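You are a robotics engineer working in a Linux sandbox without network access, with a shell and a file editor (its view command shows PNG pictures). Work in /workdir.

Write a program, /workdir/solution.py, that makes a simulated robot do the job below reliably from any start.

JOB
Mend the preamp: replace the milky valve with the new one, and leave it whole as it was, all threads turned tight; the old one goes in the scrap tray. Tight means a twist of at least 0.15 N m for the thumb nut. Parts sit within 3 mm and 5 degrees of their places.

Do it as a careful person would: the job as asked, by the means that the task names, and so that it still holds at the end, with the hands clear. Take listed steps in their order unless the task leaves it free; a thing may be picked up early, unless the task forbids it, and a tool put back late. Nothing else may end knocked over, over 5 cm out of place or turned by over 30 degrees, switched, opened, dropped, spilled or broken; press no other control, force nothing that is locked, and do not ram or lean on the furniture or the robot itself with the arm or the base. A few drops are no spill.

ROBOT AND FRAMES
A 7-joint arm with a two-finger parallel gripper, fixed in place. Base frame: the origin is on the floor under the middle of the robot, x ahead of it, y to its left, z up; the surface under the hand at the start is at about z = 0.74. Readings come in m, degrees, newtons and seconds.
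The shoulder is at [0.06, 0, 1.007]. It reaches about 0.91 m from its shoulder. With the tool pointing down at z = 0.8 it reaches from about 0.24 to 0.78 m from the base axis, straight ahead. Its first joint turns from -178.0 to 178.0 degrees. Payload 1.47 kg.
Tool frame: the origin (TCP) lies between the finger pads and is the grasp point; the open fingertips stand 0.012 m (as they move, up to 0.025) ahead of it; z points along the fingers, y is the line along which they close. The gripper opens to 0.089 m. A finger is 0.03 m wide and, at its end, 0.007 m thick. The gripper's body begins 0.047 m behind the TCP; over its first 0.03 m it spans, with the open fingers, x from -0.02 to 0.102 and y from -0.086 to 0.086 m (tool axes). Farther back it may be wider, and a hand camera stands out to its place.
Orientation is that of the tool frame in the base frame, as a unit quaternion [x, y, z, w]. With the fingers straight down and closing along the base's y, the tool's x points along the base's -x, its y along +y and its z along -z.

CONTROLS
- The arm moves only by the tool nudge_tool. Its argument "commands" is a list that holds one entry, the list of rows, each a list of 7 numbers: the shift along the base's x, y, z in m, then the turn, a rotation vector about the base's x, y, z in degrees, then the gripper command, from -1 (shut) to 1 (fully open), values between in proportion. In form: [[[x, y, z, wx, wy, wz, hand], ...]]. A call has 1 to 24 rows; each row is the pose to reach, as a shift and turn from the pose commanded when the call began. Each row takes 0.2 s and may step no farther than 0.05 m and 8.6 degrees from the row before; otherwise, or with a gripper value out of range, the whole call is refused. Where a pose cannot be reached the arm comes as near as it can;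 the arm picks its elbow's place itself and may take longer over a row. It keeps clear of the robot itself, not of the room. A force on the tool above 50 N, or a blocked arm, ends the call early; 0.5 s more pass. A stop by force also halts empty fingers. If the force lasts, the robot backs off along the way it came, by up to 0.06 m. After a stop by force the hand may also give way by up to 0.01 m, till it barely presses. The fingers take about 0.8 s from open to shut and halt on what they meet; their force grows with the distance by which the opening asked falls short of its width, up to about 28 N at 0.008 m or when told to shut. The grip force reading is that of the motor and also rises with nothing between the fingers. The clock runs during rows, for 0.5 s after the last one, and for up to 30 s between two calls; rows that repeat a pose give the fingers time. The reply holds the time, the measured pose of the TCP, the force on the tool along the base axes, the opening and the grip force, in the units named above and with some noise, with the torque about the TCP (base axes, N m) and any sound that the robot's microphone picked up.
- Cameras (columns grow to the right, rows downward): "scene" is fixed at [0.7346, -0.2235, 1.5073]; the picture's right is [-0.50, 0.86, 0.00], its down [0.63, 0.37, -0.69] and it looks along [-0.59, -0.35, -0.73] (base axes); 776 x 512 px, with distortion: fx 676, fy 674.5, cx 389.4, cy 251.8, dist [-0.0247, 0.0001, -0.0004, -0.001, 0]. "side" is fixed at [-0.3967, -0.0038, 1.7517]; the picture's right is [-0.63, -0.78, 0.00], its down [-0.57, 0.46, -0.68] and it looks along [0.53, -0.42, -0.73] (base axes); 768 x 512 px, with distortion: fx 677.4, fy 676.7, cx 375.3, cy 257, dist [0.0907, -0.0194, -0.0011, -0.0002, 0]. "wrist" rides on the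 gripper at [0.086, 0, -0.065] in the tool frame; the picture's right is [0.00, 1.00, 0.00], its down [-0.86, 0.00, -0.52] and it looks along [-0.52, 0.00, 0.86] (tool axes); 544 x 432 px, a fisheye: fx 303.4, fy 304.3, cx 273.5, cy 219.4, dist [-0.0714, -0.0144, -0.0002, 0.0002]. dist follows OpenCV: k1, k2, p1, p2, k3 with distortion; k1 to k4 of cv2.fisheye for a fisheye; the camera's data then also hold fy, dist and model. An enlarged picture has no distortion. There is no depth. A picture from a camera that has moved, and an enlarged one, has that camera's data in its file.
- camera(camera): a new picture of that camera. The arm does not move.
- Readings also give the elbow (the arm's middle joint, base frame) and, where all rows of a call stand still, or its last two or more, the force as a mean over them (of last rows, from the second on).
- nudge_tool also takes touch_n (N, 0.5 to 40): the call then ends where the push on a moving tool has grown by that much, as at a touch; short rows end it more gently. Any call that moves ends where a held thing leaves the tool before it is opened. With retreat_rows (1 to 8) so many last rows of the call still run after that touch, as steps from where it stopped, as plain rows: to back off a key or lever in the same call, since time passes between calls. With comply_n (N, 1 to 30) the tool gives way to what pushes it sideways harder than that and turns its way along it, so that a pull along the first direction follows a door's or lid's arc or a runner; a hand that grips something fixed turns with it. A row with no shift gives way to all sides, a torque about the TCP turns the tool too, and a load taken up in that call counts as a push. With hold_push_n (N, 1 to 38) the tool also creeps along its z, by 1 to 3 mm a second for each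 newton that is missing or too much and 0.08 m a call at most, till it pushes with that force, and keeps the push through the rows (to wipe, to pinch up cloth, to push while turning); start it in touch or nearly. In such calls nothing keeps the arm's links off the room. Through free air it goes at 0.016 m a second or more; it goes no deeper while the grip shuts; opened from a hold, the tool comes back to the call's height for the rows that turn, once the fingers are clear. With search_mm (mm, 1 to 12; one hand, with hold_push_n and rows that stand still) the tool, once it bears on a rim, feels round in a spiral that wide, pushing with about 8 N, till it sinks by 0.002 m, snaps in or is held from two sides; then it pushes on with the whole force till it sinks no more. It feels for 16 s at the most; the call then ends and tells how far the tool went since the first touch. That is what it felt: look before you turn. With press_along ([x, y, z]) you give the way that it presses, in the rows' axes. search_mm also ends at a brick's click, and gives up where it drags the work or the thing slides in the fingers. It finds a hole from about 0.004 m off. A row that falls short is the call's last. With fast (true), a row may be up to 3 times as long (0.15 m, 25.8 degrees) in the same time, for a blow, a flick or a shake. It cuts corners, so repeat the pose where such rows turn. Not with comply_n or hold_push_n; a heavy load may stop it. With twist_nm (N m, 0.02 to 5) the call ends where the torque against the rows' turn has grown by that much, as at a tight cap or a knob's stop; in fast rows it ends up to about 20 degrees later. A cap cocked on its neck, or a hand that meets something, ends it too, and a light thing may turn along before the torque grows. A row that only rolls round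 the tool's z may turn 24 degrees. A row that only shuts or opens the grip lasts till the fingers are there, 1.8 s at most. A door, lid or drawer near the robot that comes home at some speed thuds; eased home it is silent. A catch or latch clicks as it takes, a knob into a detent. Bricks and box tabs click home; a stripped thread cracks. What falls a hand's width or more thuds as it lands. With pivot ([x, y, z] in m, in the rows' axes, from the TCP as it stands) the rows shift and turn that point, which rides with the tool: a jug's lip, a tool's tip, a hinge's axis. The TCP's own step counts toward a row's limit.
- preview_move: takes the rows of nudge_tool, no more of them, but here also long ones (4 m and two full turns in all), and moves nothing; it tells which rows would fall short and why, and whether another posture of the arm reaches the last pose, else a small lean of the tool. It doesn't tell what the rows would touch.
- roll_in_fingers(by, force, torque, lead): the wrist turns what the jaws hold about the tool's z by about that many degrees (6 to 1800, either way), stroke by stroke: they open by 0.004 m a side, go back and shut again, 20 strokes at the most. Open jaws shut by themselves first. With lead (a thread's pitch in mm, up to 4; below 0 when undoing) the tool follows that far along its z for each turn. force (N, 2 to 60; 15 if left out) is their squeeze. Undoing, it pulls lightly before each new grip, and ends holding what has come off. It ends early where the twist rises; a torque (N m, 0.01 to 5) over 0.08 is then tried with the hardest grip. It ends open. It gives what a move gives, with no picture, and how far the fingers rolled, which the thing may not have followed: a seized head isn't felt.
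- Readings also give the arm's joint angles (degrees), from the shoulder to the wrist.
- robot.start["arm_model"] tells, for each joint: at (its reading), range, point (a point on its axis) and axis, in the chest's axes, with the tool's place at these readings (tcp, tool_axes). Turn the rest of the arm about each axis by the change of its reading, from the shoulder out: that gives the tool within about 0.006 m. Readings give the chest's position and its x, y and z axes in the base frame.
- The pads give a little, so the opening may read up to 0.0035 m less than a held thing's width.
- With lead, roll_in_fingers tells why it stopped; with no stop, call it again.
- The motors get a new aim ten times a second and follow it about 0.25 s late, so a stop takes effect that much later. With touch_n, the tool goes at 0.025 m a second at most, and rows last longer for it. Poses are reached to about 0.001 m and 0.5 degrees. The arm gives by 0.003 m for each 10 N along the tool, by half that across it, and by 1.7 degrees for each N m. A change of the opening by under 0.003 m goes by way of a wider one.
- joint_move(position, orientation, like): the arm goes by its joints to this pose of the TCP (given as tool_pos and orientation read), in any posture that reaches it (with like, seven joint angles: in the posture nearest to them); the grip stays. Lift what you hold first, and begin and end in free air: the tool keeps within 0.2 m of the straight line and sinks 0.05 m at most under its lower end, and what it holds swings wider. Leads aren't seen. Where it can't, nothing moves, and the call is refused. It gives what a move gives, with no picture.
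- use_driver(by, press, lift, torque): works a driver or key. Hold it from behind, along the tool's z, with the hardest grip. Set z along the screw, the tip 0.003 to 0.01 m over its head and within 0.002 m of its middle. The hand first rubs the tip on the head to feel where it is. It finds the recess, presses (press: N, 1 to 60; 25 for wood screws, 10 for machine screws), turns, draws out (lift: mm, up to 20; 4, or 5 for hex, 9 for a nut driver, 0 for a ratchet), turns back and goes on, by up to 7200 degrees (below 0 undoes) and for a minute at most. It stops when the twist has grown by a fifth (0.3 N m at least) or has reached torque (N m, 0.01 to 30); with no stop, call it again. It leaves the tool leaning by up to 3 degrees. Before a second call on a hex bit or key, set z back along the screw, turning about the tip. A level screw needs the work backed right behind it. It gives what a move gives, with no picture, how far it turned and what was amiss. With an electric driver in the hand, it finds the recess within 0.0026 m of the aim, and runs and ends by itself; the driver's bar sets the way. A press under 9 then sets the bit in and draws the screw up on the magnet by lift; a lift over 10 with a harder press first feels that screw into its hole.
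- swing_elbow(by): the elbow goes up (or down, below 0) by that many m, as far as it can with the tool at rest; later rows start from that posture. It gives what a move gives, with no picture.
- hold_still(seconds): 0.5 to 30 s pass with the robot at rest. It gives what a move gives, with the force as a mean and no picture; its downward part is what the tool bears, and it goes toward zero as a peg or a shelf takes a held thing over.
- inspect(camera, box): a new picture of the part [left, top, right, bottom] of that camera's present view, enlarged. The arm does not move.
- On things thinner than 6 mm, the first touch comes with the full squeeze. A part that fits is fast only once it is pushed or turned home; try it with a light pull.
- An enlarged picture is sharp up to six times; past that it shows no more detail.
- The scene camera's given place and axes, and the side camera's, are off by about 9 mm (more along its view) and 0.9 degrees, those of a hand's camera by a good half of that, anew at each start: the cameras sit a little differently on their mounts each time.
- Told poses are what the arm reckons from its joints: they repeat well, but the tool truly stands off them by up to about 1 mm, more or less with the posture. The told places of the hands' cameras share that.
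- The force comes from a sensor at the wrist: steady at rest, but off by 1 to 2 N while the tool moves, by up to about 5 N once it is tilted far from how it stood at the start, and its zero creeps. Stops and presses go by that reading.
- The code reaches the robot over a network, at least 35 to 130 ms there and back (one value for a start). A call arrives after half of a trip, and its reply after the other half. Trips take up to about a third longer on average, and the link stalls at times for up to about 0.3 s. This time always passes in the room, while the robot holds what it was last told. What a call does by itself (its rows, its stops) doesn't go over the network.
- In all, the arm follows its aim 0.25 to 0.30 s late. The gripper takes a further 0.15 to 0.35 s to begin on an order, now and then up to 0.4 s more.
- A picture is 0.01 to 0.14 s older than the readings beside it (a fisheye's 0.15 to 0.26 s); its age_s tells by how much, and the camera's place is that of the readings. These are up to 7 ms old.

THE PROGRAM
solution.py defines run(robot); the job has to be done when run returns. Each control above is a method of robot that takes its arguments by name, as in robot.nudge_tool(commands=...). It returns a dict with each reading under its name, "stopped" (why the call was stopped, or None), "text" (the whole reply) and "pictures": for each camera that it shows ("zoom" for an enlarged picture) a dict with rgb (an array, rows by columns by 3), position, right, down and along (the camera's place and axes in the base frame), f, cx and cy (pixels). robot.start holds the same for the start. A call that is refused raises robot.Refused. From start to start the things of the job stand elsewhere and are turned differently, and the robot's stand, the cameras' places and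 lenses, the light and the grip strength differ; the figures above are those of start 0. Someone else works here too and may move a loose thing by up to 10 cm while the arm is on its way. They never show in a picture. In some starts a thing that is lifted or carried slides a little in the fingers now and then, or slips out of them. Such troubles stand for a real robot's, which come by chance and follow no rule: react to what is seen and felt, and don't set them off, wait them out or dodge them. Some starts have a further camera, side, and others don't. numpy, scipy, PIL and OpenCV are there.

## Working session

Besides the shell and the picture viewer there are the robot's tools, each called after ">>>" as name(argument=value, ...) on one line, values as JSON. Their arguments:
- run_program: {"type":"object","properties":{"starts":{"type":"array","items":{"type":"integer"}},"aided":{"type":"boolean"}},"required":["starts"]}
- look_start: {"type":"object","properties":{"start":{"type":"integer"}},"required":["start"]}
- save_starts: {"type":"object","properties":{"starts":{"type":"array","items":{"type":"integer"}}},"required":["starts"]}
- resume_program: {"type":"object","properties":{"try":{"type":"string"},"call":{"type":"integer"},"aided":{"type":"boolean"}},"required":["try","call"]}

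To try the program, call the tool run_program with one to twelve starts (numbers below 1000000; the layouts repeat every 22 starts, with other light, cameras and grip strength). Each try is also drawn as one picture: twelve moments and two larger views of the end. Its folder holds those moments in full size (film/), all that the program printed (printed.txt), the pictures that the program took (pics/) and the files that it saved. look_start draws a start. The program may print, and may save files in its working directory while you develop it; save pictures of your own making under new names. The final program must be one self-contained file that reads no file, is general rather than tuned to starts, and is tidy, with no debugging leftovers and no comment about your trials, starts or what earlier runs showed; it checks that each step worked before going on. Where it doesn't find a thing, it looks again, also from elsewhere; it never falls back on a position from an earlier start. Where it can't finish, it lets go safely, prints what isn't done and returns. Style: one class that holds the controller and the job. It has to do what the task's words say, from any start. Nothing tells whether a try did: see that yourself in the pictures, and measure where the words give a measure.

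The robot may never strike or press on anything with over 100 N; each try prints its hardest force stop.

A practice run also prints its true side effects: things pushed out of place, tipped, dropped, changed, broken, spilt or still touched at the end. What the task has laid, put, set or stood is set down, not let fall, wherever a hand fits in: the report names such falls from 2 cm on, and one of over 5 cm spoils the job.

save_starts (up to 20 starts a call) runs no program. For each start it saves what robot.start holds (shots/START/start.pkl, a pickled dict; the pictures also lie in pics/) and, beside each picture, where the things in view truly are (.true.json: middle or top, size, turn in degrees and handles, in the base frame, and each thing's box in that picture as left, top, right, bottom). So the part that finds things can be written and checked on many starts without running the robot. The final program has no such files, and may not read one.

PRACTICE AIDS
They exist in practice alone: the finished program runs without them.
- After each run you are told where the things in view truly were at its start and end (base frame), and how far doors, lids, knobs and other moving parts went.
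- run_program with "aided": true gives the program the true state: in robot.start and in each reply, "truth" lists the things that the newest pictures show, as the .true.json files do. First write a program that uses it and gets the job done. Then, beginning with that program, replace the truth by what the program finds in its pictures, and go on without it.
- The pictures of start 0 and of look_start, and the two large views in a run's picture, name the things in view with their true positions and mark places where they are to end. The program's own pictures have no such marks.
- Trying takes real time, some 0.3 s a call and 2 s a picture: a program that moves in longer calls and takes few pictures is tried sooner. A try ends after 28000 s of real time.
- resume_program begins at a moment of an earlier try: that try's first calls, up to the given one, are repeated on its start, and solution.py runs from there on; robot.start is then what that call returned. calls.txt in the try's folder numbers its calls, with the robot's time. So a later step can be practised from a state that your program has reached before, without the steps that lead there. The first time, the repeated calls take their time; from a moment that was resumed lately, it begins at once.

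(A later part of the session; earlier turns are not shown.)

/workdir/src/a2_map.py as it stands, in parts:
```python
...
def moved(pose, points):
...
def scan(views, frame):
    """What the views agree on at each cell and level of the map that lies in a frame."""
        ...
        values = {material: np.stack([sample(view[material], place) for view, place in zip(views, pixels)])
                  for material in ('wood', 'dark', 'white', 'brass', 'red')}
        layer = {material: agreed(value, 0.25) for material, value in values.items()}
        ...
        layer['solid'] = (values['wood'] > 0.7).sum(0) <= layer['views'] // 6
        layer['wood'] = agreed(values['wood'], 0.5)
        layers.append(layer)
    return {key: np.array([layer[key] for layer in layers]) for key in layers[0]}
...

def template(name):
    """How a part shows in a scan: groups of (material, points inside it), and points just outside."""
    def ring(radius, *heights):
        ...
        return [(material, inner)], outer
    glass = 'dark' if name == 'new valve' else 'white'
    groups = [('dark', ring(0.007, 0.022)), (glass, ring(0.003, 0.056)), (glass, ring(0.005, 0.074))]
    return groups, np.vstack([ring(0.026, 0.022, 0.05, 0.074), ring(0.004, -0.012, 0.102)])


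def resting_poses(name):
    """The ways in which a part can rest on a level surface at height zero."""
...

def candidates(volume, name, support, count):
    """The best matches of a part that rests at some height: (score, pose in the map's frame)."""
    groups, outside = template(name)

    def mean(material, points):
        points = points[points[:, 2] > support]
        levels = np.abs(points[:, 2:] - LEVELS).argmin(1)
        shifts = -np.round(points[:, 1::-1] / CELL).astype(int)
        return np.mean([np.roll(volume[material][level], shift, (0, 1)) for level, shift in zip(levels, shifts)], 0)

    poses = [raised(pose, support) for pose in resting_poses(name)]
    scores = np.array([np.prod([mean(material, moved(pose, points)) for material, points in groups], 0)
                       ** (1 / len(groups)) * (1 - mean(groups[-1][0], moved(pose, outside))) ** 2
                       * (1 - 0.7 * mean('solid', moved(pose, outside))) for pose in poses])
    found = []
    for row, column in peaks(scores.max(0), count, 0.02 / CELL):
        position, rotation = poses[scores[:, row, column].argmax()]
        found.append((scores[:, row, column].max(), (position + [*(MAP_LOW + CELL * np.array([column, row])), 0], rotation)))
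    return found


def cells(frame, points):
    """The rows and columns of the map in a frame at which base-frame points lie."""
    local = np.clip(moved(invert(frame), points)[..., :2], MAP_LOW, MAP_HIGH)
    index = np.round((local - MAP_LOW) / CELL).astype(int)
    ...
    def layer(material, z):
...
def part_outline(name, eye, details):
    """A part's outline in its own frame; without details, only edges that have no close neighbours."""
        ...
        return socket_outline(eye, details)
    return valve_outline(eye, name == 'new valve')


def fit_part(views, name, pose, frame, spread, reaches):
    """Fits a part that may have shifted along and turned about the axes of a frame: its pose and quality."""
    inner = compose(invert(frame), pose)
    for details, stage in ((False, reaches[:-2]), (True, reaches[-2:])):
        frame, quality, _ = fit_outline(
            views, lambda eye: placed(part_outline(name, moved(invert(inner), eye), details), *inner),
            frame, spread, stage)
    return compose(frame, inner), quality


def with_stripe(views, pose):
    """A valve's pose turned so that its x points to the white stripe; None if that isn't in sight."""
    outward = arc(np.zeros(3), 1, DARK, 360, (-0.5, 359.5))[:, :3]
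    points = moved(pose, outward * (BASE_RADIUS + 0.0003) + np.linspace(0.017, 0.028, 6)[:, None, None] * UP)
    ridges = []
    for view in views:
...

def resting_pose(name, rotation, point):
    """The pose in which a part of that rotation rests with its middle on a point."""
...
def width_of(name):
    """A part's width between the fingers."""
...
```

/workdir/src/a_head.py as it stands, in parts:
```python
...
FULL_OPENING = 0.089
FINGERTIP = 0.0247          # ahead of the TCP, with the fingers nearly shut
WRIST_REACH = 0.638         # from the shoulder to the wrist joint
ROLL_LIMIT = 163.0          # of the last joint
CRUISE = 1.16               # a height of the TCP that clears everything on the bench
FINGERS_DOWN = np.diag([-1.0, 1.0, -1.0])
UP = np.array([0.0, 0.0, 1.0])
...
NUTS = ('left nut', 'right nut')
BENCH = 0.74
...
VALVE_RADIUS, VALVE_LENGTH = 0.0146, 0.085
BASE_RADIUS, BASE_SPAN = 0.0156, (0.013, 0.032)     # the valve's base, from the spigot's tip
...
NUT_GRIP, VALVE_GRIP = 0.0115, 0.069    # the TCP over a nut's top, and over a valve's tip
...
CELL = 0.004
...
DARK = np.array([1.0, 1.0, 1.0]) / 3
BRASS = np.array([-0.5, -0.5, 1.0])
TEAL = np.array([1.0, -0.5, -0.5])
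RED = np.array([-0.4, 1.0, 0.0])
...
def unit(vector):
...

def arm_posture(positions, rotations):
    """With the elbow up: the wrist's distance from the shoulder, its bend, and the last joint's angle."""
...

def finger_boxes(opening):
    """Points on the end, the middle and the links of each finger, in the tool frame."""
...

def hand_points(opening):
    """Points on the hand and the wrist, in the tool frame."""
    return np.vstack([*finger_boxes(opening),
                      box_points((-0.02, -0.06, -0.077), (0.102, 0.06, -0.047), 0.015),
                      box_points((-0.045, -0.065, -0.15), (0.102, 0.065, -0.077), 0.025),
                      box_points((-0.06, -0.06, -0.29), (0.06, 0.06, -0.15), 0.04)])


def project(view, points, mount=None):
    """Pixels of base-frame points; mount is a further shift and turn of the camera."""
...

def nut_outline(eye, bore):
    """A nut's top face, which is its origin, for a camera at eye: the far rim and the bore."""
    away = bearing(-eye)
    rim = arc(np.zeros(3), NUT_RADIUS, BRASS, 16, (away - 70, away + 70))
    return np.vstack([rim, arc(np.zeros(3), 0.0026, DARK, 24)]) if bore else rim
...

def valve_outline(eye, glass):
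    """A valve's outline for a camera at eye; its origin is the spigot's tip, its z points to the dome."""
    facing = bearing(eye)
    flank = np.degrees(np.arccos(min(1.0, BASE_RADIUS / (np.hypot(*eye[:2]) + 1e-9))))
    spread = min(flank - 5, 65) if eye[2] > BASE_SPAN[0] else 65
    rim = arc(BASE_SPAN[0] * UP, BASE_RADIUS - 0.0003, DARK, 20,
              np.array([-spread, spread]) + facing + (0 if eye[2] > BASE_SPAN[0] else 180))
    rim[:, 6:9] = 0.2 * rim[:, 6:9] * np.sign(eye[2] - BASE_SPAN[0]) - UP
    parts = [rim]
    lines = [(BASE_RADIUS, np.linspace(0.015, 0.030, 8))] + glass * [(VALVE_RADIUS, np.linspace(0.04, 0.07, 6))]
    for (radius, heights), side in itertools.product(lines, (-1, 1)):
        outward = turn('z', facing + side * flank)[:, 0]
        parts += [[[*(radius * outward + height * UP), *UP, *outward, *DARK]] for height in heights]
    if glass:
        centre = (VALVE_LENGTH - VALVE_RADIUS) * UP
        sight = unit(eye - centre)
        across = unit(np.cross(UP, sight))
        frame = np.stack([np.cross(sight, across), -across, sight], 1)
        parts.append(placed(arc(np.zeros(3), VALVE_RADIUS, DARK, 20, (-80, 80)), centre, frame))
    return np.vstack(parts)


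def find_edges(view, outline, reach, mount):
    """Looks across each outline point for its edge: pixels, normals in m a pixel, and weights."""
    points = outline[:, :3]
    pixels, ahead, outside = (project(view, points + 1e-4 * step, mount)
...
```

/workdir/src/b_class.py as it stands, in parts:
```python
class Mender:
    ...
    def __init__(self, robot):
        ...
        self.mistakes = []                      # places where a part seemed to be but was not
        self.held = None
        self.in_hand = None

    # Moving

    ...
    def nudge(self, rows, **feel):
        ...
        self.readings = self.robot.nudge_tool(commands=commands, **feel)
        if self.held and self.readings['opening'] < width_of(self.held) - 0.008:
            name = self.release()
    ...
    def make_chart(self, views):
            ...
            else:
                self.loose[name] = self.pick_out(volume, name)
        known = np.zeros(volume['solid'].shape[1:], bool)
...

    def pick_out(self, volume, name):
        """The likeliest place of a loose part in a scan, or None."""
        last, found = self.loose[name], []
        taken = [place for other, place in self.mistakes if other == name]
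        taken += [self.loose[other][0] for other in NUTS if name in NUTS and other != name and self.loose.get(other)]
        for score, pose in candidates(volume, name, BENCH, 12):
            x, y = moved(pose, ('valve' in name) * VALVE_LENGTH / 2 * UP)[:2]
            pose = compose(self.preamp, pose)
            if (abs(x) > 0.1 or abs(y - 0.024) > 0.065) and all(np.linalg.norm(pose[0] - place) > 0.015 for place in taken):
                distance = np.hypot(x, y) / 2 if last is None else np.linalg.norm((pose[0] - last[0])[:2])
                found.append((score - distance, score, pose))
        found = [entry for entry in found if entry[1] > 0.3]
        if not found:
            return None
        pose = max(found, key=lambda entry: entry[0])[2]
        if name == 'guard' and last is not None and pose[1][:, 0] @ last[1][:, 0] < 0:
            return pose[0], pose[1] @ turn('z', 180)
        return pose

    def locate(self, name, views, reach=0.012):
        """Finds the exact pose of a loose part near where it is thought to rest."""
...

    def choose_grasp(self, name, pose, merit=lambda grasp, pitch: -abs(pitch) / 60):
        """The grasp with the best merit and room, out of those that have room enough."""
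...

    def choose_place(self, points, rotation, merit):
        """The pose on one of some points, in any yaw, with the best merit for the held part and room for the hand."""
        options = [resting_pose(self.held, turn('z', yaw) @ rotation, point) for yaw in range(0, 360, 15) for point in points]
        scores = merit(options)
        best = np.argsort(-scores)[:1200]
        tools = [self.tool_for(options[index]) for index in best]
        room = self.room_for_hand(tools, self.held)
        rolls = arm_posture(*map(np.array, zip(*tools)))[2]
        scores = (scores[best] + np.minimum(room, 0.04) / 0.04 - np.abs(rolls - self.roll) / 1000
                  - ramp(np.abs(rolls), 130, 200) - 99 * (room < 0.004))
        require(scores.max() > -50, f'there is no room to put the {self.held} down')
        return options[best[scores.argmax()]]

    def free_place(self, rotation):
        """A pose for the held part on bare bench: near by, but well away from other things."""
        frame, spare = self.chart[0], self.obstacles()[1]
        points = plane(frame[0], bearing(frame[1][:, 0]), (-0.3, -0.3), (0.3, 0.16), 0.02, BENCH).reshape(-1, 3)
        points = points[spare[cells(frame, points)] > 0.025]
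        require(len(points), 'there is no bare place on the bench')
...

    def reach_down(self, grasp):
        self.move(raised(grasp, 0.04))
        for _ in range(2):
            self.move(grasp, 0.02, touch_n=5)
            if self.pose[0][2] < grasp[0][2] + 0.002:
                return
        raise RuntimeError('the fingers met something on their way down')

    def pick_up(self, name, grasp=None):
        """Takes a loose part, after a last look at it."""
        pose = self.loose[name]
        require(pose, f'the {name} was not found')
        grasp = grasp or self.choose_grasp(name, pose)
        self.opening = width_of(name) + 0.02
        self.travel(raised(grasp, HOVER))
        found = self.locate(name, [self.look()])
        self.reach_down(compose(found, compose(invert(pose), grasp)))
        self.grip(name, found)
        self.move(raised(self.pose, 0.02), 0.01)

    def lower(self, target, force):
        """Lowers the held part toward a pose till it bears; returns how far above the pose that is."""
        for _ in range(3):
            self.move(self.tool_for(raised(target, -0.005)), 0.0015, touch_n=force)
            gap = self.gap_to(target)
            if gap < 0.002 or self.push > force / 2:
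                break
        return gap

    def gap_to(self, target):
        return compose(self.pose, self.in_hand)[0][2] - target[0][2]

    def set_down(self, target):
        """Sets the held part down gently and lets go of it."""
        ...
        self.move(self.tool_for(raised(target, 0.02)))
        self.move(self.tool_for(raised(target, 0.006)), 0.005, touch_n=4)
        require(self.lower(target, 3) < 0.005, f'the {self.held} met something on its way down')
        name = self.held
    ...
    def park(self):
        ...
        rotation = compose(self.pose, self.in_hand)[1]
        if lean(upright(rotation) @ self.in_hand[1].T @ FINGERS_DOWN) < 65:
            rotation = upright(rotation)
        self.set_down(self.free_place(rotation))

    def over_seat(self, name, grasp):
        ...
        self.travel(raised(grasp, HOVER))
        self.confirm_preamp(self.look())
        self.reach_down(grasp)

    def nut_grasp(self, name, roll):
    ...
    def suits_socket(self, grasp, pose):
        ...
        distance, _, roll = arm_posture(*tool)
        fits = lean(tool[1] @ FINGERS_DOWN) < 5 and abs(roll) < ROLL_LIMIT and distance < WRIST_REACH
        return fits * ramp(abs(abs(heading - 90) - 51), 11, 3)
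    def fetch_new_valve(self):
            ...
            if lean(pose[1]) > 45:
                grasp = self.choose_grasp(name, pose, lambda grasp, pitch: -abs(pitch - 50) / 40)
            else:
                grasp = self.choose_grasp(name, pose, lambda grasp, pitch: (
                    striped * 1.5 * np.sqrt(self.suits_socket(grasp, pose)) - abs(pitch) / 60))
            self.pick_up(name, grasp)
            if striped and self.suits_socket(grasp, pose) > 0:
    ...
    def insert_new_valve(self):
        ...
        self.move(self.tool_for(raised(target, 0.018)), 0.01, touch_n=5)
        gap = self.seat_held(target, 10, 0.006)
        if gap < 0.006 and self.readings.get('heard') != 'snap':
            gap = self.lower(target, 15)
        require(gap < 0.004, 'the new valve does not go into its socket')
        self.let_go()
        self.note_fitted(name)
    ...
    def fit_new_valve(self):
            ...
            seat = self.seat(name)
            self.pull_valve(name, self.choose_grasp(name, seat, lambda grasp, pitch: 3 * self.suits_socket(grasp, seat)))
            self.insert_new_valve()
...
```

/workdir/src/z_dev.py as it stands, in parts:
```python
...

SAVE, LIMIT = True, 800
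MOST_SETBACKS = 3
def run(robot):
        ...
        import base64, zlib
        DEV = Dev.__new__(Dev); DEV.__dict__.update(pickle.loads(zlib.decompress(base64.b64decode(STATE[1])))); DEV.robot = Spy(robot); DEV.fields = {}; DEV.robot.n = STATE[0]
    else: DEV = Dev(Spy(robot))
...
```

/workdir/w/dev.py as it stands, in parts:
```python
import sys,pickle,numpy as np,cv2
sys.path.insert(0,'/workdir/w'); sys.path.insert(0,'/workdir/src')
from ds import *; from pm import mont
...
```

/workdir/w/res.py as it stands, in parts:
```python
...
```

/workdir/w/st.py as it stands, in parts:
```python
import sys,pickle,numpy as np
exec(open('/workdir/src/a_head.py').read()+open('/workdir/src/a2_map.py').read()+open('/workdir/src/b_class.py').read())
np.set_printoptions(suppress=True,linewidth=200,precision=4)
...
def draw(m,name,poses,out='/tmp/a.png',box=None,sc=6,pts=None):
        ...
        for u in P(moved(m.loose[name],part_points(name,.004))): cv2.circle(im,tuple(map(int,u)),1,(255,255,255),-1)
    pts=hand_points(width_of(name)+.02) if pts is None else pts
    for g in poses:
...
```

View /tmp/a.png

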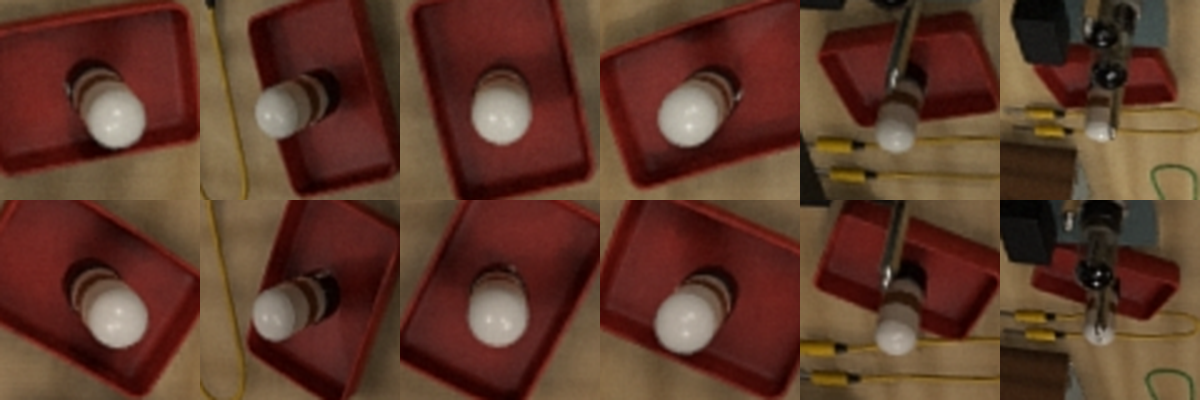

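```bash
cd /workdir; cat > /tmp/e1.py <<'E'
import sys; sys.path.insert(0,'/workdir/w')
from ed import F
a=F('a_head.py')
a.rep("BRASS = np.array([-0.5, -0.5, 1.0])\n","BRASS = np.array([-0.6, -0.6, 0.9])\nMILKY = np.array([0.4, 0.4, -1.1])\n")
a.rep("FINGERTIP = 0.0247          # ahead of the TCP, with the fingers nearly shut\n","""FINGERTIP = 0.0247          # ahead of the TCP, with the fingers nearly shut
# A finger's sections: where each begins and ends, back from the tip, and how thick it is there.
FINGER = (((0, 0.016), (0.008, 0.008)), ((0.016, 0.04), (0.015, 0.016)), ((0.04, 0.082), (0.018, 0.054)))
""")
a.fn('finger_boxes','''
def finger_sections(opening):
    """Points on each section of the two fingers, in the tool frame."""
    tip = FINGERTIP - 0.0127 * ramp(opening, 0.04, FULL_OPENING) ** 2
    sections = []
    for (ends, thickness), side in itertools.product(FINGER, (-1, 1)):
        x, y, back = box_points((-0.015, 0, ends[0]), (0.015, thickness[1], ends[1]), 0.01).T
        y = y * np.interp(back, ends, thickness) / thickness[1]
        sections.append(np.stack([x, side * (opening / 2 + y), tip - back], 1))
    return sections
''')
a.fn('hand_points','''
def hand_points(opening):
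    """Points on the fingers, the hand, its camera and the wrist, in the tool frame."""
    return np.vstack([*finger_sections(opening),
                      box_points((-0.022, -0.07, -0.077), (0.022, 0.07, -0.047), 0.016),
                      box_points((-0.04, -0.06, -0.1), (0.04, 0.06, -0.077), 0.024),
                      box_points((0.04, -0.022, -0.12), (0.104, 0.022, -0.047), 0.016),
                      box_points((-0.06, -0.06, -0.29), (0.06, 0.06, -0.1), 0.032)])
''')
a.fn('valve_outline','''
def valve_outline(eye, glass):
    """A valve's outline for a camera at eye, with its glass if that has channel weights.

    Its origin is the spigot's tip, and its z points to the dome.
    """
    facing = bearing(eye)
    flank = np.degrees(np.arccos(min(1.0, BASE_RADIUS / (np.hypot(*eye[:2]) + 1e-9))))
    spread = min(flank - 5, 65) if eye[2] > BASE_SPAN[0] else 65
    rim = arc(BASE_SPAN[0] * UP, BASE_RADIUS - 0.0003, DARK, 20,
              np.array([-spread, spread]) + facing + (0 if eye[2] > BASE_SPAN[0] else 180))
    rim[:, 6:9] = 0.2 * rim[:, 6:9] * np.sign(eye[2] - BASE_SPAN[0]) - UP
    parts, lines = [rim], [(BASE_RADIUS, np.linspace(0.015, 0.030, 8), DARK)]
    if glass is not None:
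        lines.append((VALVE_RADIUS, np.linspace(0.04 if glass is DARK else 0.057, 0.07, 6), glass))
        centre = (VALVE_LENGTH - VALVE_RADIUS) * UP
        sight = unit(eye - centre)
        across = unit(np.cross(UP, sight))
        frame = np.stack([np.cross(sight, across), -across, sight], 1)
        parts.append(placed(arc(np.zeros(3), VALVE_RADIUS, glass, 20, (-80, 80)), centre, frame))
    for (radius, heights, weights), side in itertools.product(lines, (-1, 1)):
        outward = turn('z', facing + side * flank)[:, 0]
        parts += [[[*(radius * outward + height * UP), *UP, *outward, *weights]] for height in heights]
    return np.vstack(parts)
''')
a.save()

m=F('a2_map.py')
m.rep("return valve_outline(eye, name == 'new valve')","return valve_outline(eye, {'new valve': DARK, 'old valve': MILKY, 'held valve': None}[name])")
m.rep("""for material in ('wood', 'dark', 'white', 'brass', 'red')}""","""for material in ('wood', 'dark', 'white', 'brass', 'red', 'teal')}""")
m.rep("""        layer['wood'] = agreed(values['wood'], 0.5)
""","""        layer['clear'] = (values['wood'] + values['red'] + values['teal'] > 0.7).sum(0) > layer['views'] // 6
        layer['wood'] = agreed(values['wood'], 0.5)
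""")
m.rep("def template(name):","def template(name, lying=False):")
m.rep("""    glass = 'dark' if name == 'new valve' else 'white'
    groups = [('dark', ring(0.007, 0.022)), (glass, ring(0.003, 0.056)), (glass, ring(0.005, 0.074))]
""","""    glass = 'dark' if name == 'new valve' else 'white'
    groups = [(glass, ring(0.003, 0.056 if glass == 'dark' else 0.066)), (glass, ring(0.005, 0.074))]
    if lying or glass == 'dark':
        groups.insert(0, ('dark', ring(0.007, 0.022)))
""")
m.fn('candidates','''
def candidates(volume, name, support, count):
    """The best matches of a part that rests at some height: (score, pose in the map's frame)."""
    def mean(material, points):
        points = points[points[:, 2] > support]
        levels = np.abs(points[:, 2:] - LEVELS).argmin(1)
        shifts = -np.round(points[:, 1::-1] / CELL).astype(int)
        return np.mean([np.roll(volume[material][level], shift, (0, 1)) for level, shift in zip(levels, shifts)], 0)

    def match(pose):
        groups, outside = template(name, lean(pose[1]) > 45)
        inside = np.prod([mean(material, moved(pose, points)) for material, points in groups], 0) ** (1 / len(groups))
        outside = moved(pose, outside)
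        return inside * (1 - mean(groups[-1][0], outside)) ** 2 * (0.3 + 0.7 * mean('clear', outside))

    poses = [raised(pose, support) for pose in resting_poses(name)]
    scores = np.array([match(pose) for pose in poses])
    found = []
    for row, column in peaks(scores.max(0), count, 0.02 / CELL):
        position, rotation = poses[scores[:, row, column].argmax()]
        position = position + [*(MAP_LOW + CELL * np.array([column, row])), 0]
        found.append((scores[:, row, column].max(), (position, rotation)))
    return found
''')
m.fn('grasps','''
def lying_grasp(pose, along, half, pitch):
    """A grasp over a lying valve, so far along it; the hand leans toward the dome unless half is 180."""
    rotation = tool_down(bearing(pose[1][:, 2]) + half, pitch)
    corner = rotation @ [-0.015 * np.sign(pitch), 0, FINGERTIP]
    return moved(pose, along * UP) - 0.012 * UP - corner, rotation


def grasps(name, pose):
    """The tool poses in which a resting part can be gripped."""
    position, rotation = pose
    headings = range(0, 360, 4)
    if name in NUTS:
        return [(position + NUT_GRIP * UP, tool_down(heading)) for heading in headings]
    if name == 'guard':
        return [(position + 0.004 * UP, tool_down(bearing(rotation[:, 0]) + half)) for half in (0, 180)]
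    if lean(rotation) < 45:
        return [(moved(pose, VALVE_GRIP * UP), tool_down(bearing(rotation[:, 0]) + heading, pitch))
                for heading in headings for pitch in (0, -10, 10, -20, 20, -30, 30)]
    return [lying_grasp(pose, along, half, pitch) for along in (0.052, 0.044, 0.06, 0.036, 0.028)
            for half in (0, 180) for pitch in range(-20, 61, 10)]
''')
m.save()

b=F('b_class.py')
b.rep("finger_boxes(","finger_sections(")
b.rep("""        self.held = None
        self.in_hand = None
""","""        self.held = None
        self.in_hand = None
        self.sounds = []
""")
b.rep("""        if self.held and self.readings['opening'] <""","""        self.sounds += [self.readings['heard']] if 'heard' in self.readings else []
        if self.held and self.readings['opening'] <""")
b.fn('pick_out','''
    def pick_out(self, volume, name):
        """The likeliest place of a loose part in a scan, or None."""
        last, found = self.loose[name], []
        doubts = [place for other, place in self.mistakes if other == name]
        doubts += [self.loose[other][0] for other in NUTS * 3 if name in NUTS and other != name and self.loose.get(other)]
        for score, pose in candidates(volume, name, BENCH, 12):
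            x, y = moved(pose, ('valve' in name) * VALVE_LENGTH / 2 * UP)[:2]
            pose = compose(self.preamp, pose)
            if score > 0.3 and (abs(x) > 0.1 or abs(y - 0.024) > 0.065):
                distance = np.hypot(x, y) / 2 if last is None else np.linalg.norm((pose[0] - last[0])[:2])
                doubt = 0.3 * sum(np.linalg.norm(pose[0] - place) < 0.015 for place in doubts)
                found.append((score - distance - doubt, pose))
        if not found:
            return None
        pose = max(found, key=lambda entry: entry[0])[1]
        if name == 'guard' and last is not None and pose[1][:, 0] @ last[1][:, 0] < 0:
            return pose[0], pose[1] @ turn('z', 180)
        return pose
''')
b.fn('choose_grasp','''
    def choose_grasp(self, name, pose, merit=lambda grasp: -tilt_of(grasp) / 60):
        """The grasp with the best merit and room, out of those that have room enough."""
        options = grasps(name, pose)
        room = self.room_for_hand(options, name)
        scores = [merit(grasp) + min(space, 0.025) / 0.025 - abs(arm_posture(*grasp)[2] - self.roll) / 1500
                  + self.chance.uniform(0, 0.02) if space >= 0.004 else -99 for grasp, space in zip(options, room)]
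        require(max(scores) > -99, f'there is no room to grip the {name}')
        return options[int(np.argmax(scores))]
''')
b.fn('choose_place','''
    def choose_place(self, points, rotation, merit):
        """The pose on one of some points, in any yaw, with the best merit for the held part and room for the hand."""
        options = [resting_pose(self.held, turn('z', yaw) @ rotation, point)
                   for yaw in range(0, 360, 15) for point in points]
        scores = merit(options)
        best = np.argsort(-scores)[:1200]
        tools = [self.tool_for(options[index]) for index in best]
        room = self.room_for_hand(tools, self.held)
        if self.held == 'new valve' and lean(rotation) > 45:
            again = [lying_grasp(options[index], 0.052, 0, 50) for index in best]
            room = np.minimum(room, self.room_for_hand(again, self.held))
        rolls = arm_posture(*map(np.array, zip(*tools)))[2]
        scores = (scores[best] + np.minimum(room, 0.04) / 0.04 - np.abs(rolls - self.roll) / 1000
                  - ramp(np.abs(rolls), 130, 200) - 99 * (room < 0.004))
        require(scores.max() > -50, f'there is no room to put the {self.held} down')
        return options[best[scores.argmax()]]
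''')
b.fn('pick_up','''
    def pick_up(self, name, grasp=None):
        """Takes a loose part, watching it while the hand closes in."""
        require(self.loose[name], f'the {name} was not found')
        in_part = compose(invert(self.loose[name]), grasp or self.choose_grasp(name, self.loose[name]))
        self.opening = width_of(name) + 0.02
        self.travel(raised(compose(self.loose[name], in_part), HOVER))
        first = self.locate(name, [self.look()])
        self.move(raised(compose(first, in_part), 0.04))
        found = self.locate(name, [self.look()])
        require(np.linalg.norm(found[0] - first[0]) < 0.005, f'the {name} has moved')
        self.reach_down(compose(found, in_part))
        self.grip(name, found)
        self.move(raised(self.pose, 0.02), 0.01)
''')
b.fn('reach_down','''
    def reach_down(self, grasp):
        for _ in range(2):
            self.move(grasp, 0.02, touch_n=5)
            if self.pose[0][2] < grasp[0][2] + 0.002:
                return
        raise RuntimeError('the fingers met something on their way down')
''')
b.rep("""        self.confirm_preamp(self.look())
        self.reach_down(grasp)""","""        self.confirm_preamp(self.look())
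        self.move(raised(grasp, 0.04))
        self.reach_down(grasp)""")
b.fn('lower','''
    def lower(self, target, force):
        """Lowers the held part toward a pose till it bears; returns how far above the pose that is."""
        goal, gaps = self.tool_for(raised(target, -0.006)), [1.0]
        for _ in range(4):
            stopped = self.move(goal, 0.0015, touch_n=force)
            gaps.append(self.gap_to(target))
            if not stopped:
                self.shift(self.pose[0][2] - goal[0][2])
            if not stopped or gaps[-1] < 0.001 or gaps[-1] > gaps[-2] - 0.0005:
                break
        return gaps[-1]
''')
b.rep("require(self.lower(target, 3) < 0.005,","require(self.lower(target, 3) < 0.009,")
b.rep("""        self.move(self.tool_for(raised(target, 0.006)), 0.005, touch_n=4)
""","""        self.move(self.tool_for(raised(target, 0.008)), 0.004, touch_n=3)
""")
b.rep("""        if lean(upright(rotation) @ self.in_hand[1].T @ FINGERS_DOWN) < 65:
            rotation = upright(rotation)
""","""        if lean(upright(rotation) @ self.in_hand[1].T @ FINGERS_DOWN) < 55:
            rotation = upright(rotation)
""")
b.rep("""                grasp = self.choose_grasp(name, pose, lambda grasp, pitch: -abs(pitch - 50) / 40)
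            else:
                grasp = self.choose_grasp(name, pose, lambda grasp, pitch: (
                    striped * 1.5 * np.sqrt(self.suits_socket(grasp, pose)) - abs(pitch) / 60))
""","""                grasp = self.choose_grasp(name, pose, lambda grasp: suits_standing(grasp, pose))
            else:
                grasp = self.choose_grasp(name, pose, lambda grasp: (
                    striped * 1.5 * np.sqrt(self.suits_socket(grasp, pose)) - tilt_of(grasp) / 60))
""")
b.rep("lambda grasp, pitch: 3 * self.suits_socket(grasp, seat)","lambda grasp: 3 * self.suits_socket(grasp, seat)")
b.rep("fits = lean(tool[1] @ FINGERS_DOWN) < 5 and","fits = tilt_of(tool) < 5 and")
b.rep("""        gap = self.seat_held(target, 10, 0.006)
        if gap < 0.006 and self.readings.get('heard') != 'snap':
            gap = self.lower(target, 15)
        require(gap < 0.004, 'the new valve does not go into its socket')
""","""        self.sounds = []
        gap = self.seat_held(target, 10, 0.007)
        if gap < 0.009 and 'snap' not in self.sounds:
            gap = self.lower(target, 15)
        require('snap' in self.sounds or gap < 0.003, 'the new valve does not go into its socket')
""")
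b.save()

m=F('a2_map.py')
m.rep("def resting_pose(name, rotation, point):",'''def suits_standing(grasp, pose):
    """The merit of a grasp of a lying valve: best by its glass, and leaning so that it can be stood up."""
    toward_dome = np.degrees(np.arcsin(-grasp[1][:, 2] @ pose[1][:, 2]))
    along = moved(invert(pose), moved(grasp, 0.012 * UP))[2]
    return (1 - abs(toward_dome - 50) / 60 if toward_dome > 36 else -tilt_of(grasp) / 60) - abs(along - 0.05) / 0.04


def resting_pose(name, rotation, point):''')
m.save()
a=F('a_head.py')
a.rep("def arm_posture(",'''def tilt_of(tool):
    """How far the fingers of a tool pose are from pointing straight down."""
    return lean(tool[1] @ FINGERS_DOWN)


def arm_posture(''')
a.save()
E
python /tmp/e1.py; grep -h -i heard runs/01[234]*/log.txt | grep -o 'heard[^|]*' | sort | uniq -c; python - <<'E'
import sys; sys.path.insert(0,'/workdir/w')
from st import *
for run,ns in (('014_start0',range(36,45)),('014_start1',range(30,39))):
    vs=[view(run,n) for n in ns]; P=vs[-1]['preamp']
    vol=scan(vs,P)
    for name in ('old valve','new valve','left nut','guard','tray'):
        print(name,[(round(float(s),2),np.round(moved(p,('valve' in name)*.0425*UP)[:2],2).tolist(),round(lean(p[1]))) for s,p in candidates(vol,name,BENCH,4)])
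m=state('014_start1',228); p=m.loose['new valve']
gs=grasps('new valve',p); r=m.room_for_hand(gs,'new valve'); print((r*1e3).round().reshape(5,-1)); print(np.array([suits_standing(g,p) for g in gs]).round(1).reshape(5,-1))
for run,n,f in (('014_start0',62,'f062_leftnut'),('014_start0',51,'f051_leftnut'),('014_start0',15,'f015_leftnut'),('014_start0',27,'f027_oldvalve')):
    name,ns,pose,a,p,q=pickle.load(open(f'/workdir/runs/{run}/{f}.pkl','rb')); p2,q2=fit_part([view(run,k) for k in ns],name,pose,*a); print(f,q,q2,p2[0]-pose[0],p[0]-pose[0])
E
```

```text
      2 heard: pop
      1 heard: pop 
      1 heard: snap 
old valve [(0.92, [-0.2, 0.04], 0), (0.73, [0.19, 0.27], 0), (0.61, [0.17, -0.37], 92), (0.58, [0.22, -0.36], 92)]
new valve [(0.57, [-0.06, 0.07], 0), (0.57, [0.11, 0.37], 92), (0.55, [0.07, 0.37], 92), (0.54, [-0.06, 0.07], 92)]
left nut [(0.98, [-0.08, -0.12], 0), (0.98, [-0.06, -0.2], 0), (0.91, [-0.34, 0.12], 0), (0.78, [-0.29, 0.12], 0)]
guard [(1.0, [-0.24, -0.14], 0), (0.56, [-0.22, -0.13], 0), (0.52, [-0.26, -0.14], 0), (0.45, [-0.2, -0.13], 0)]
tray [(1.0, [-0.19, 0.03], 0), (0.48, [-0.17, 0.03], 0), (0.44, [-0.21, 0.03], 0), (0.41, [-0.18, 0.05], 0)]
old valve [(0.97, [-0.2, 0.02], 0), (0.85, [0.02, 0.01], 0), (0.68, [0.15, 0.28], 0), (0.66, [0.16, 0.33], 0)]
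new valve [(0.82, [0.13, -0.07], 92), (0.75, [0.14, -0.06], 92), (0.67, [0.12, -0.06], 92), (0.57, [-0.07, 0.07], 92)]
left nut [(0.99, [-0.1, -0.12], 0), (0.98, [0.0, -0.22], 0), (0.87, [-0.34, 0.12], 0), (0.8, [-0.29, 0.12], 0)]
guard [(1.0, [-0.16, -0.24], 0), (0.53, [-0.18, -0.24], 0), (0.52, [-0.14, -0.23], 0), (0.42, [-0.2, -0.25], 0)]
tray [(0.99, [-0.19, 0.02], 0), (0.47, [-0.2, 0.04], 0), (0.46, [-0.17, 0.02], 0), (0.45, [-0.21, 0.03], 0)]
[[ 0.  4.  6.  0.  4.  4.  0.  0.  0.  4.  0.  6.  9.  0.  0.  0.  0.  0.]
 [ 0.  4.  0.  0.  4.  4.  0.  0.  0.  4.  0.  0.  4.  0.  0.  0.  0.  0.]
 [ 0.  4. 12.  4.  8.  0.  0.  0.  0.  8.  4. 12. 16.  8.  0.  0.  0.  0.]
 [ 0.  0.  0.  4.  0.  4.  0.  0.  0.  0.  4.  0.  0.  0.  0.  4.  0.  0.]
 [ 0.  0.  4.  0.  4.  0.  0.  0.  0.  4.  0.  4.  0.  4.  4.  0.  0.  0.]]
[[-0.6 -0.5 -0.  -0.4 -0.5 -0.6  0.8  0.9  0.7 -0.5 -0.4 -0.  -0.5 -0.6 -0.7 -0.8 -0.9 -1. ]
 [-0.4 -0.3 -0.2 -0.6 -0.7 -0.8  0.6  0.8  0.8 -0.7 -0.6 -0.2 -0.3 -0.4 -0.5 -0.7 -1.  -1.2]
 [-0.8 -0.7 -0.2 -0.2 -0.3 -0.6  0.6  0.7  0.5 -0.3 -0.2 -0.2 -0.7 -0.8 -0.9 -1.  -1.1 -1.2]
 [-0.4 -0.2 -0.4 -0.8 -0.9 -1.   0.4  0.6  0.6 -0.9 -0.8 -0.4 -0.2 -0.4 -0.7 -0.9 -1.2 -1.4]
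 [-0.6 -0.4 -0.6 -1.  -1.1 -1.2  0.2  0.4  0.4 -1.1 -1.  -0.6 -0.4 -0.6 -0.9 -1.1 -1.4 -1.6]]
f062_leftnut 0.21640212608106194 1.0 [ 0.0009 -0.0006  0.0001] [-0.008   0.0047 -0.    ]
f051_leftnut 1.0 1.0 [-0.0092  0.0028  0.    ] [-0.0092  0.0028  0.    ]
f015_leftnut 0.9692893389499548 0.22646389435036055 [-0.0012 -0.0027  0.0006] [-0.0001 -0.      0.0002]
f027_oldvalve 0.9673720552062347 0.9682526447662483 [ 0.0005 -0.0002  0.0006] [ 0.0005 -0.0001  0.0001]
```

```bash
cd /workdir; python - <<'E'
import sys,glob; sys.path.insert(0,'/workdir/w')
from st import *
v=view('014_start0',62); u=project(v,np.array(tr(v,'thumb nut')[0]['centre'])+.008*UP).astype(int); print(v['rgb'][u[1]-2:u[1]+26:2,u[0]+8].tolist())
o=[]
for f in sorted(glob.glob('d/*/[ochs]*.pkl'))[::3]:
    try: p=pickle.load(open(f,'rb'))
    except Exception as e: continue
    while not isinstance(p,dict) or 'rgb' not in p:
        p=p[0] if not isinstance(p,dict) else p.get('pictures',p); 
        if isinstance(p,dict) and 'rgb' not in p: p=list(p.values())[0]
    m,b=colour_maps(p['rgb']); w=m['wood']>.8
    if w.sum()>1000: o.append(np.percentile(p['rgb'][w],99.5,axis=0))
o=np.array(o); print(len(o),np.percentile(o,[5,50,90,99,100],axis=0))
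E
```

```text
[[208, 209, 150], [210, 210, 151], [210, 210, 146], [211, 212, 146], [208, 210, 140], [209, 211, 138], [212, 212, 137], [209, 209, 127], [208, 207, 125], [208, 203, 123], [136, 120, 67], [108, 88, 58], [115, 94, 67], [113, 92, 64]]
246 [[153.25 126.25  84.25]
 [183.5  153.   106.  ]
 [232.5  195.   139.  ]
 [254.55 217.1  159.55]
 [255.   220.   165.  ]]
```

```bash
cd /workdir; cat > /tmp/e2.py <<'E'
import sys; sys.path.insert(0,'/workdir/w')
from ed import F
a=F('a_head.py')
a.rep("BRASS = np.array([-0.6, -0.6, 0.9])","BRASS = np.array([-0.5, -0.5, 1.0])")
a.rep("def nut_outline(eye, bore):","def nut_outline(eye, bore, weights):")
a.rep("NUT_RADIUS, BRASS, 16,","NUT_RADIUS, weights, 16,")
a.save()
m=F('a2_map.py')
m.rep("""    if name in NUTS:
        return nut_outline(eye, details)
""","""    if 'nut' in name:
        return nut_outline(eye, details, -DARK if name == 'glaring nut' else BRASS)
""")
m.fn('fit_part','''
def fit_part(views, name, pose, frame, spread, reaches):
    """Fits a part that may have shifted along and turned about the axes of a frame: its pose and quality."""
    inner, fits = compose(invert(frame), pose), []
    for shape in [name] + ['glaring nut'] * (name in NUTS):
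        fitted = frame
        for details, stage in ((False, reaches[:-2]), (True, reaches[-2:])):
            fitted, quality, _ = fit_outline(
                views, lambda eye: placed(part_outline(shape, moved(invert(inner), eye), details), *inner),
                fitted, spread, stage)
        fits.append((compose(fitted, inner), quality))
        if quality > 0.8:
            break
    return max(fits, key=lambda fit: fit[1])
''')
m.save()
E
python /tmp/e2.py; python - <<'E'
import sys; sys.path.insert(0,'/workdir/w')
from st import *
for run,n,f in (('014_start0',62,'f062_leftnut'),('014_start0',51,'f051_leftnut'),('014_start0',15,'f015_leftnut'),('014_start0',27,'f027_oldvalve')):
    name,ns,pose,a,p,q=pickle.load(open(f'/workdir/runs/{run}/{f}.pkl','rb')); p2,q2=fit_part([view(run,k) for k in ns],name,pose,*a); print(f,q,q2,p2[0]-pose[0],p[0]-pose[0])
E
sed -i 's/^SAVE, LIMIT = True, 800/SAVE, LIMIT = True, 1400/; s/^MOST_SETBACKS = 3/MOST_SETBACKS = 4/' src/z_dev.py
python - <<'E'
import sys; sys.path.insert(0,'/workdir/w')
from ed import F
z=F('z_dev.py')
z.rep("DEV.robot = Spy(robot); DEV.fields = {};","DEV.robot = Spy(robot); DEV.fields = {}; DEV.__dict__.setdefault('sounds', []);")
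z.save()
E
./mk.sh z_dev; cp solution.py /tmp/plain.py; python w/res.py 014_start0 278; df -h /workdir | tail -1; nproc
```

```text
f062_leftnut 0.21640212608106194 1.0 [ 0.0006 -0.0006  0.0001] [-0.008   0.0047 -0.    ]
f051_leftnut 1.0 1.0 [-0.0092  0.0028  0.    ] [-0.0092  0.0028  0.    ]
f015_leftnut 0.9692893389499548 0.9692893389499548 [-0.0001 -0.      0.0002] [-0.0001 -0.      0.0002]
f027_oldvalve 0.9673720552062347 0.9682526447662483 [ 0.0005 -0.0002  0.0006] [ 0.0005 -0.0001  0.0001]
1601 solution.py
/dev/vda        252G  3.6G   78G   5% /
2
```

>>> resume_program(try="014_start0", call=278, aided=true)

```text
start 0: the program ran to its end; ended at 878 s after 314 calls; force stops 0; side effects: none; picture: runs/016_start0/film.png
truly, at the start (base frame, m): valve guard middle [0.195, -0.506, 0.859], turned -180.0 degrees; thumb nut middle [0.263, -0.506, 0.892], turned -180.0 degrees; thumb nut middle [0.127, -0.506, 0.892], turned -180.0 degrees; valve middle [0.221, -0.506, 0.828], turned -180.0 degrees; new valve middle [0.077, -0.345, 0.782], turned 108.0 degrees; milky valve middle [0.169, -0.506, 0.828], turned -180.0 degrees; scrap tray top [0.385, -0.537, 0.744], turned -167.0 degrees
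truly, at the end (base frame, m): valve guard middle [0.195, -0.506, 0.859], turned 180.0 degrees; thumb nut middle [0.263, -0.506, 0.892], turned 23.0 degrees; thumb nut middle [0.127, -0.506, 0.892], turned 98.0 degrees; valve middle [0.221, -0.506, 0.828], turned 180.0 degrees; new valve middle [0.169, -0.506, 0.828], turned -179.0 degrees; milky valve middle [0.385, -0.538, 0.786], turned 178.0 degrees; scrap tray top [0.385, -0.538, 0.744], turned -167.0 degrees; pop shield middle [-0.13, -0.535, 0.869], turned -130.0 degrees; valve preamp middle [0.195, -0.53, 0.817], turned 180.0 degrees; preamp gain knob middle [0.131, -0.463, 0.764], turned to -140.0 degrees (shut -140.0, open 140.0); valve holder middle [-0.007, -0.445, 0.751], turned -149.0 degrees
truly, parts that move: red power switch turns from -14 (shut) to 14 (open) degrees: -14 at the start, -14 to -14 on the way, -14 at the end; desktop synth cutoff knob turns from -140 (shut) to 140 (open) degrees: 75 at the start, 75 to 75 on the way, 75 at the end; preamp gain knob turns from -140 (shut) to 140 (open) degrees: -140 at the start, -140 to -140 on the way, -140 at the end; desktop synth volume knob turns from -140 (shut) to 140 (open) degrees: -60 at the start, -60 to -60 on the way, -60 at the end
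Setback: the left nut is not where it was thought to be.
The preamp is mended.
clock 878.4 real 656 looks 68
```

```bash
cd /workdir; cut -c1-150 runs/016_start0/log.txt | head -120
```

```text
 463.4  == refit_nut left nut call 278
 466.4  fit_preamp v50 q0.93 stray 0.7
 466.4  grasp left nut h 60 lean 0 room 26 arm [   0.37   42.28 -120.92]
 471.5  fit left nut v51 q0.21 moved (5.1,-0.5,-0.0)
 471.5  SETBACK RuntimeError('the left nut is not where it was thought to be') ['refit_nut', 'start_nut', 'pick_up', 'locate', 'locate', 'require'] ca
 471.5  == recover call 284
 501.6  fit_preamp v60 q0.72 stray 0.8
 501.6  chart tray at (-192.0,28.0,754.0) lean 0.0
 501.6  chart left nut at (8.0,-152.0,748.0) lean 0.0 err (-1.2,-0.2,-0.0) tilt 0 yaw -72
 501.6  chart right nut at (-60.0,-200.0,748.0) lean 0.0 err (0.8,-1.1,-0.0) tilt 0 yaw -97
 501.6  chart old valve at (-196.0,32.0,782.5) lean 0.0 err (5.8,-0.1,-3.5) tilt 0 yaw 92
 501.6  preamp at (0.0,0.0,859.5) lean 0.0 err (-0.2,0.8,0.5) tilt 0 yaw 0 mount (-3.2,-0.4,6.6)
 501.6  == refit_nut left nut call 306
 508.6  fit_preamp v61 q0.96 stray 0.4
 508.6  grasp left nut h -152 lean 0 room 48 arm [ 0.3  37.85 81.7 ]
 512.8  fit left nut v62 q1.00 moved (-0.1,-0.5,-0.0)
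 512.8  located left nut at (8.1,-151.5,748.0) lean 0.0 err (-1.3,-0.6,-0.0) tilt 0 yaw -72
 513.9  fit left nut v63 q1.00 moved (0.1,0.1,0.0)
 513.9  located left nut at (8.0,-151.6,748.0) lean 0.0 err (-1.2,-0.5,0.0) tilt 0 yaw -72
 527.4  fit left nut v64 q1.00 moved (-0.2,-0.2,0.3)
 527.4  in hand left nut change (-0.3,0.0,-0.3) at (-67.9,-0.3,922.8) lean 0.3 err (0.7,0.1,0.8) tilt 1 yaw -69
 528.5  ! 323 {'touch_n': 5} z 0.9166 F [0.9, -0.6, -0.3] stopped in row 8: the force on the tool changed by as much as was asked; the commanded pose 
 530.6  lower gap -0.5 push -0.3
 533.4  twist 97 z 0.9171 F [0.3, -0.2, 0.5] push 0.5 M -0.01 j -84.8 -158.3
 538.6  twist -324 z 0.9164 F [-0.1, -0.5, 0.5] push 0.5 M 0.02 j -126.1 142.9
 542.9  twist 305 z 0.9161 F [0.5, 0.1, 0.3] push 0.3 M 0.0 j -86.1 -139.7
 548.1  twist -324 z 0.9154 F [0.5, -0.1, 0.3] push 0.3 M -0.01 j -129.4 160.3
 552.6  twist 322 z 0.9161 F [0.3, 0.1, 0.2] push 0.2 M 0.01 j -86.1 -138.1
 557.4  twist -324 z 0.9152 F [0.3, -0.3, 0.5] push 0.5 M 0.0 j -129.7 162.3
 562.0  twist 324 z 0.9147 F [0.1, -0.4, -0.1] push -0.1 M -0.01 j -86.2 -138.3
 566.5  twist -324 z 0.9142 F [0.6, -0.7, 0.1] push 0.1 M -0.03 j -128.7 162.2
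 571.2  twist 324 z 0.9147 F [0.2, 0.2, 0.6] push 0.6 M 0.0 j -86.2 -138.4
 576.4  twist -324 z 0.9138 F [2.2, 0.6, 0.5] push 0.5 M 0.02 j -128.6 162.4
 581.2  twist 324 z 0.9136 F [0.2, 0.2, 0.5] push 0.5 M -0.02 j -86.1 -138.2
 586.6  twist -324 z 0.9126 F [1.2, 0.4, 0.3] push 0.3 M -0.01 j -129.1 162.2
 591.3  twist 324 z 0.9132 F [0.0, -0.1, 0.4] push 0.4 M 0.0 j -86.2 -138.2
 592.5  ! 351 {'twist_nm': 0.1} z 0.9124 F [0.1, 2.0, 2.3] stopped in row 12: the torque grew by the amount asked; the commanded pose is now the measu
 595.4  twist -324 z 0.9124 F [0.1, 2.0, 2.3] push 2.3 M -0.09 j -114.1 84.4
 597.6  twist 34 z 0.9127 F [-0.3, -0.1, 0.2] push 0.2 M -0.01 j -108.3 53.5
 601.3  torque 0.033 grip 27.6
 604.5  torque 0.080 grip 28.3
 607.6  torque 0.110 grip 28.2
 610.7  torque 0.120 grip 27.8
 613.8  torque 0.163 grip 28.2
 616.9  torque 0.170 grip 27.8
 620.0  torque 0.130 grip 27.8
 624.0  twist 243 z 0.9132 F [-0.2, -0.2, 0.6] push 0.6 M 0.0 j -85.7 -146.0
 625.4  ! 385 {'twist_nm': 0.1} z 0.9118 F [0.3, 0.0, 0.3] stopped in row 2: the torque grew by the amount asked; the commanded pose is now the measur
 626.2  twist -324 z 0.9118 F [0.3, 0.0, 0.3] push 0.3 M -0.17 j -86.4 -142.9
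 628.1  twist 10 z 0.9118 F [-0.1, -0.2, 0.3] push 0.3 M -0.01 j -85.8 -152.7
 631.7  torque -0.003 grip 27.5
 634.8  torque 0.033 grip 28.0
 637.9  torque -0.027 grip 28.0
 641.0  torque 0.113 grip 27.8
 644.1  torque 0.160 grip 27.5
 647.3  torque 0.127 grip 28.3
 650.4  torque 0.160 grip 28.2
 654.3  torque 0.113 grip 28.5
 657.3  twist 44 z 0.9116 F [0.1, 0.0, 0.4] push 0.4 M 0.01 j -84.7 -161.0
 658.6  ! 423 {'twist_nm': 0.1} z 0.9106 F [0.4, 0.3, 0.4] stopped in row 2: the torque grew by the amount asked; the commanded pose is now the measur
 659.5  twist -324 z 0.9106 F [0.4, 0.3, 0.4] push 0.4 M 0.07 j -85.2 -160.5
 661.4  twist 10 z 0.9117 F [0.1, -0.1, 0.6] push 0.6 M 0.0 j -84.6 -170.1
 665.2  torque -0.040 grip 27.6
 668.3  torque -0.040 grip 28.4
 671.4  torque 0.167 grip 28.3
 674.5  torque 0.177 grip 28.0
 678.4  torque 0.150 grip 28.0
 681.5  torque 0.123 grip 28.1
 685.0  == refit_nut right nut call 451
 697.7  fit_preamp v65 q0.81 stray 0.6
 697.7  grasp right nut h 148 lean 0 room 92 arm [  0.29  37.12 154.46]
 702.5  fit right nut v66 q1.00 moved (-0.7,0.6,0.0)
 702.5  located right nut at (-59.3,-200.6,748.0) lean 0.0 err (0.0,-0.6,0.0) tilt 0 yaw -97
 703.6  fit right nut v67 q1.00 moved (-0.1,0.1,0.1)
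 703.6  located right nut at (-59.1,-200.7,748.1) lean 0.0 err (-0.1,-0.4,0.1) tilt 0 yaw -97
 719.3  fit right nut v68 q1.00 moved (-0.4,-0.2,0.3)
 719.3  in hand right nut change (-0.4,0.1,-0.3) at (67.8,-0.4,923.2) lean 0.7 err (0.0,0.2,0.2) tilt 0 yaw -96
 720.4  ! 470 {'touch_n': 5} z 0.9158 F [0.1, 0.2, 0.9] stopped in row 9: the force on the tool changed by as much as was asked; the commanded pose no
 722.7  lower gap -1.0 push 0.9
 725.4  twist 71 z 0.9161 F [-0.4, 0.0, 0.3] push 0.3 M 0.0 j -123.7 -158.6
 730.9  twist -324 z 0.9152 F [0.6, 0.5, 0.5] push 0.5 M 0.03 j -149.6 158.3
 735.4  twist 320 z 0.9151 F [-0.4, 0.1, 0.2] push 0.2 M 0.0 j -104.2 -143.2
 740.6  twist -324 z 0.9146 F [-0.6, 0.0, 0.4] push 0.4 M 0.0 j -151.8 161.6
 745.3  twist 324 z 0.9140 F [-0.6, 0.0, 0.0] push 0.0 M 0.0 j -104.9 -143.2
 750.6  twist -324 z 0.9135 F [0.2, -0.4, 0.5] push 0.5 M 0.0 j -151.8 162.2
 755.2  twist 324 z 0.9139 F [-0.3, -0.4, 0.4] push 0.4 M 0.01 j -105.3 -144.0
 760.7  twist -324 z 0.9123 F [1.5, 1.2, 0.6] push 0.6 M -0.02 j -152.0 161.9
 765.3  twist 324 z 0.9128 F [0.1, -0.7, 0.3] push 0.3 M 0.01 j -106.0 -143.8
 771.2  twist -324 z 0.9120 F [0.2, 0.0, 0.2] push 0.2 M -0.01 j -153.3 161.9
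 775.8  twist 324 z 0.9124 F [0.0, 0.0, 0.3] push 0.3 M 0.0 j -106.7 -144.0
 781.3  twist -324 z 0.9113 F [2.9, -1.2, 0.4] push 0.4 M 0.03 j -153.0 162.2
 785.9  twist 324 z 0.9122 F [-0.2, 0.3, 0.6] push 0.6 M 0.01 j -107.3 -145.0
 787.0  ! 498 {'twist_nm': 0.1} z 0.9111 F [-0.4, 0.2, 1.0] stopped in row 12: the torque grew by the amount asked; the commanded pose is now the meas
 790.0  twist -324 z 0.9111 F [-0.4, 0.2, 1.0] push 1.0 M -0.09 j -143.8 83.4
 792.1  twist 33 z 0.9112 F [-0.3, 0.1, 0.1] push 0.1 M 0.0 j -140.5 50.7
 795.8  torque 0.040 grip 28.2
 798.9  torque 0.037 grip 28.3
 802.0  torque 0.067 grip 28.1
 805.1  torque 0.120 grip 27.8
 808.3  torque 0.137 grip 27.7
 811.4  torque 0.113 grip 27.4
 814.5  torque 0.207 grip 27.8
 817.8  torque 0.173 grip 27.9
 820.9  torque 0.133 grip 27.9
 825.3  twist 251 z 0.9123 F [-0.4, -0.1, 0.3] push 0.3 M 0.0 j -108.0 -146.6
 826.5  ! 540 {'twist_nm': 0.1} z 0.9122 F [-0.1, 0.1, 0.5] stopped in row 2: the torque grew by the amount asked; the commanded pose is now the measu
 827.3  twist -324 z 0.9122 F [-0.1, 0.1, 0.5] push 0.5 M -0.07 j -107.6 -144.7
 829.7  twist 9 z 0.9120 F [-0.6, -0.1, 0.5] push 0.5 M 0.0 j -106.4 -153.8
 833.2  torque 0.063 grip 28.4
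 836.3  torque 0.170 grip 28.1
 840.2  torque 0.110 grip 28.0
 843.3  torque 0.107 grip 27.6
 846.4  torque 0.067 grip 28.1
 849.5  torque 0.007 grip 27.9
 853.5  twist 31 z 0.9137 F [-0.9, 0.2, 0.5] push 0.5 M 0.0 j -104.7 -158.4
 854.8  ! 570 {'twist_nm': 0.1} z 0.9134 F [-0.9, 0.8, 0.8] stopped in row 2: the torque grew by the amount asked; the commanded pose is now the measu
 855.7  twist -324 z 0.9134 F [-0.9, 0.8, 0.8] push 0.8 M 0.01 j -104.9 -156.8
 857.6  twist 10 z 0.9119 F [-0.3, 0.0, 0.8] push 0.8 M 0.0 j -103.3 -165.3
 861.1  torque -0.030 grip 27.4
 864.5  torque 0.003 grip 27.5
```

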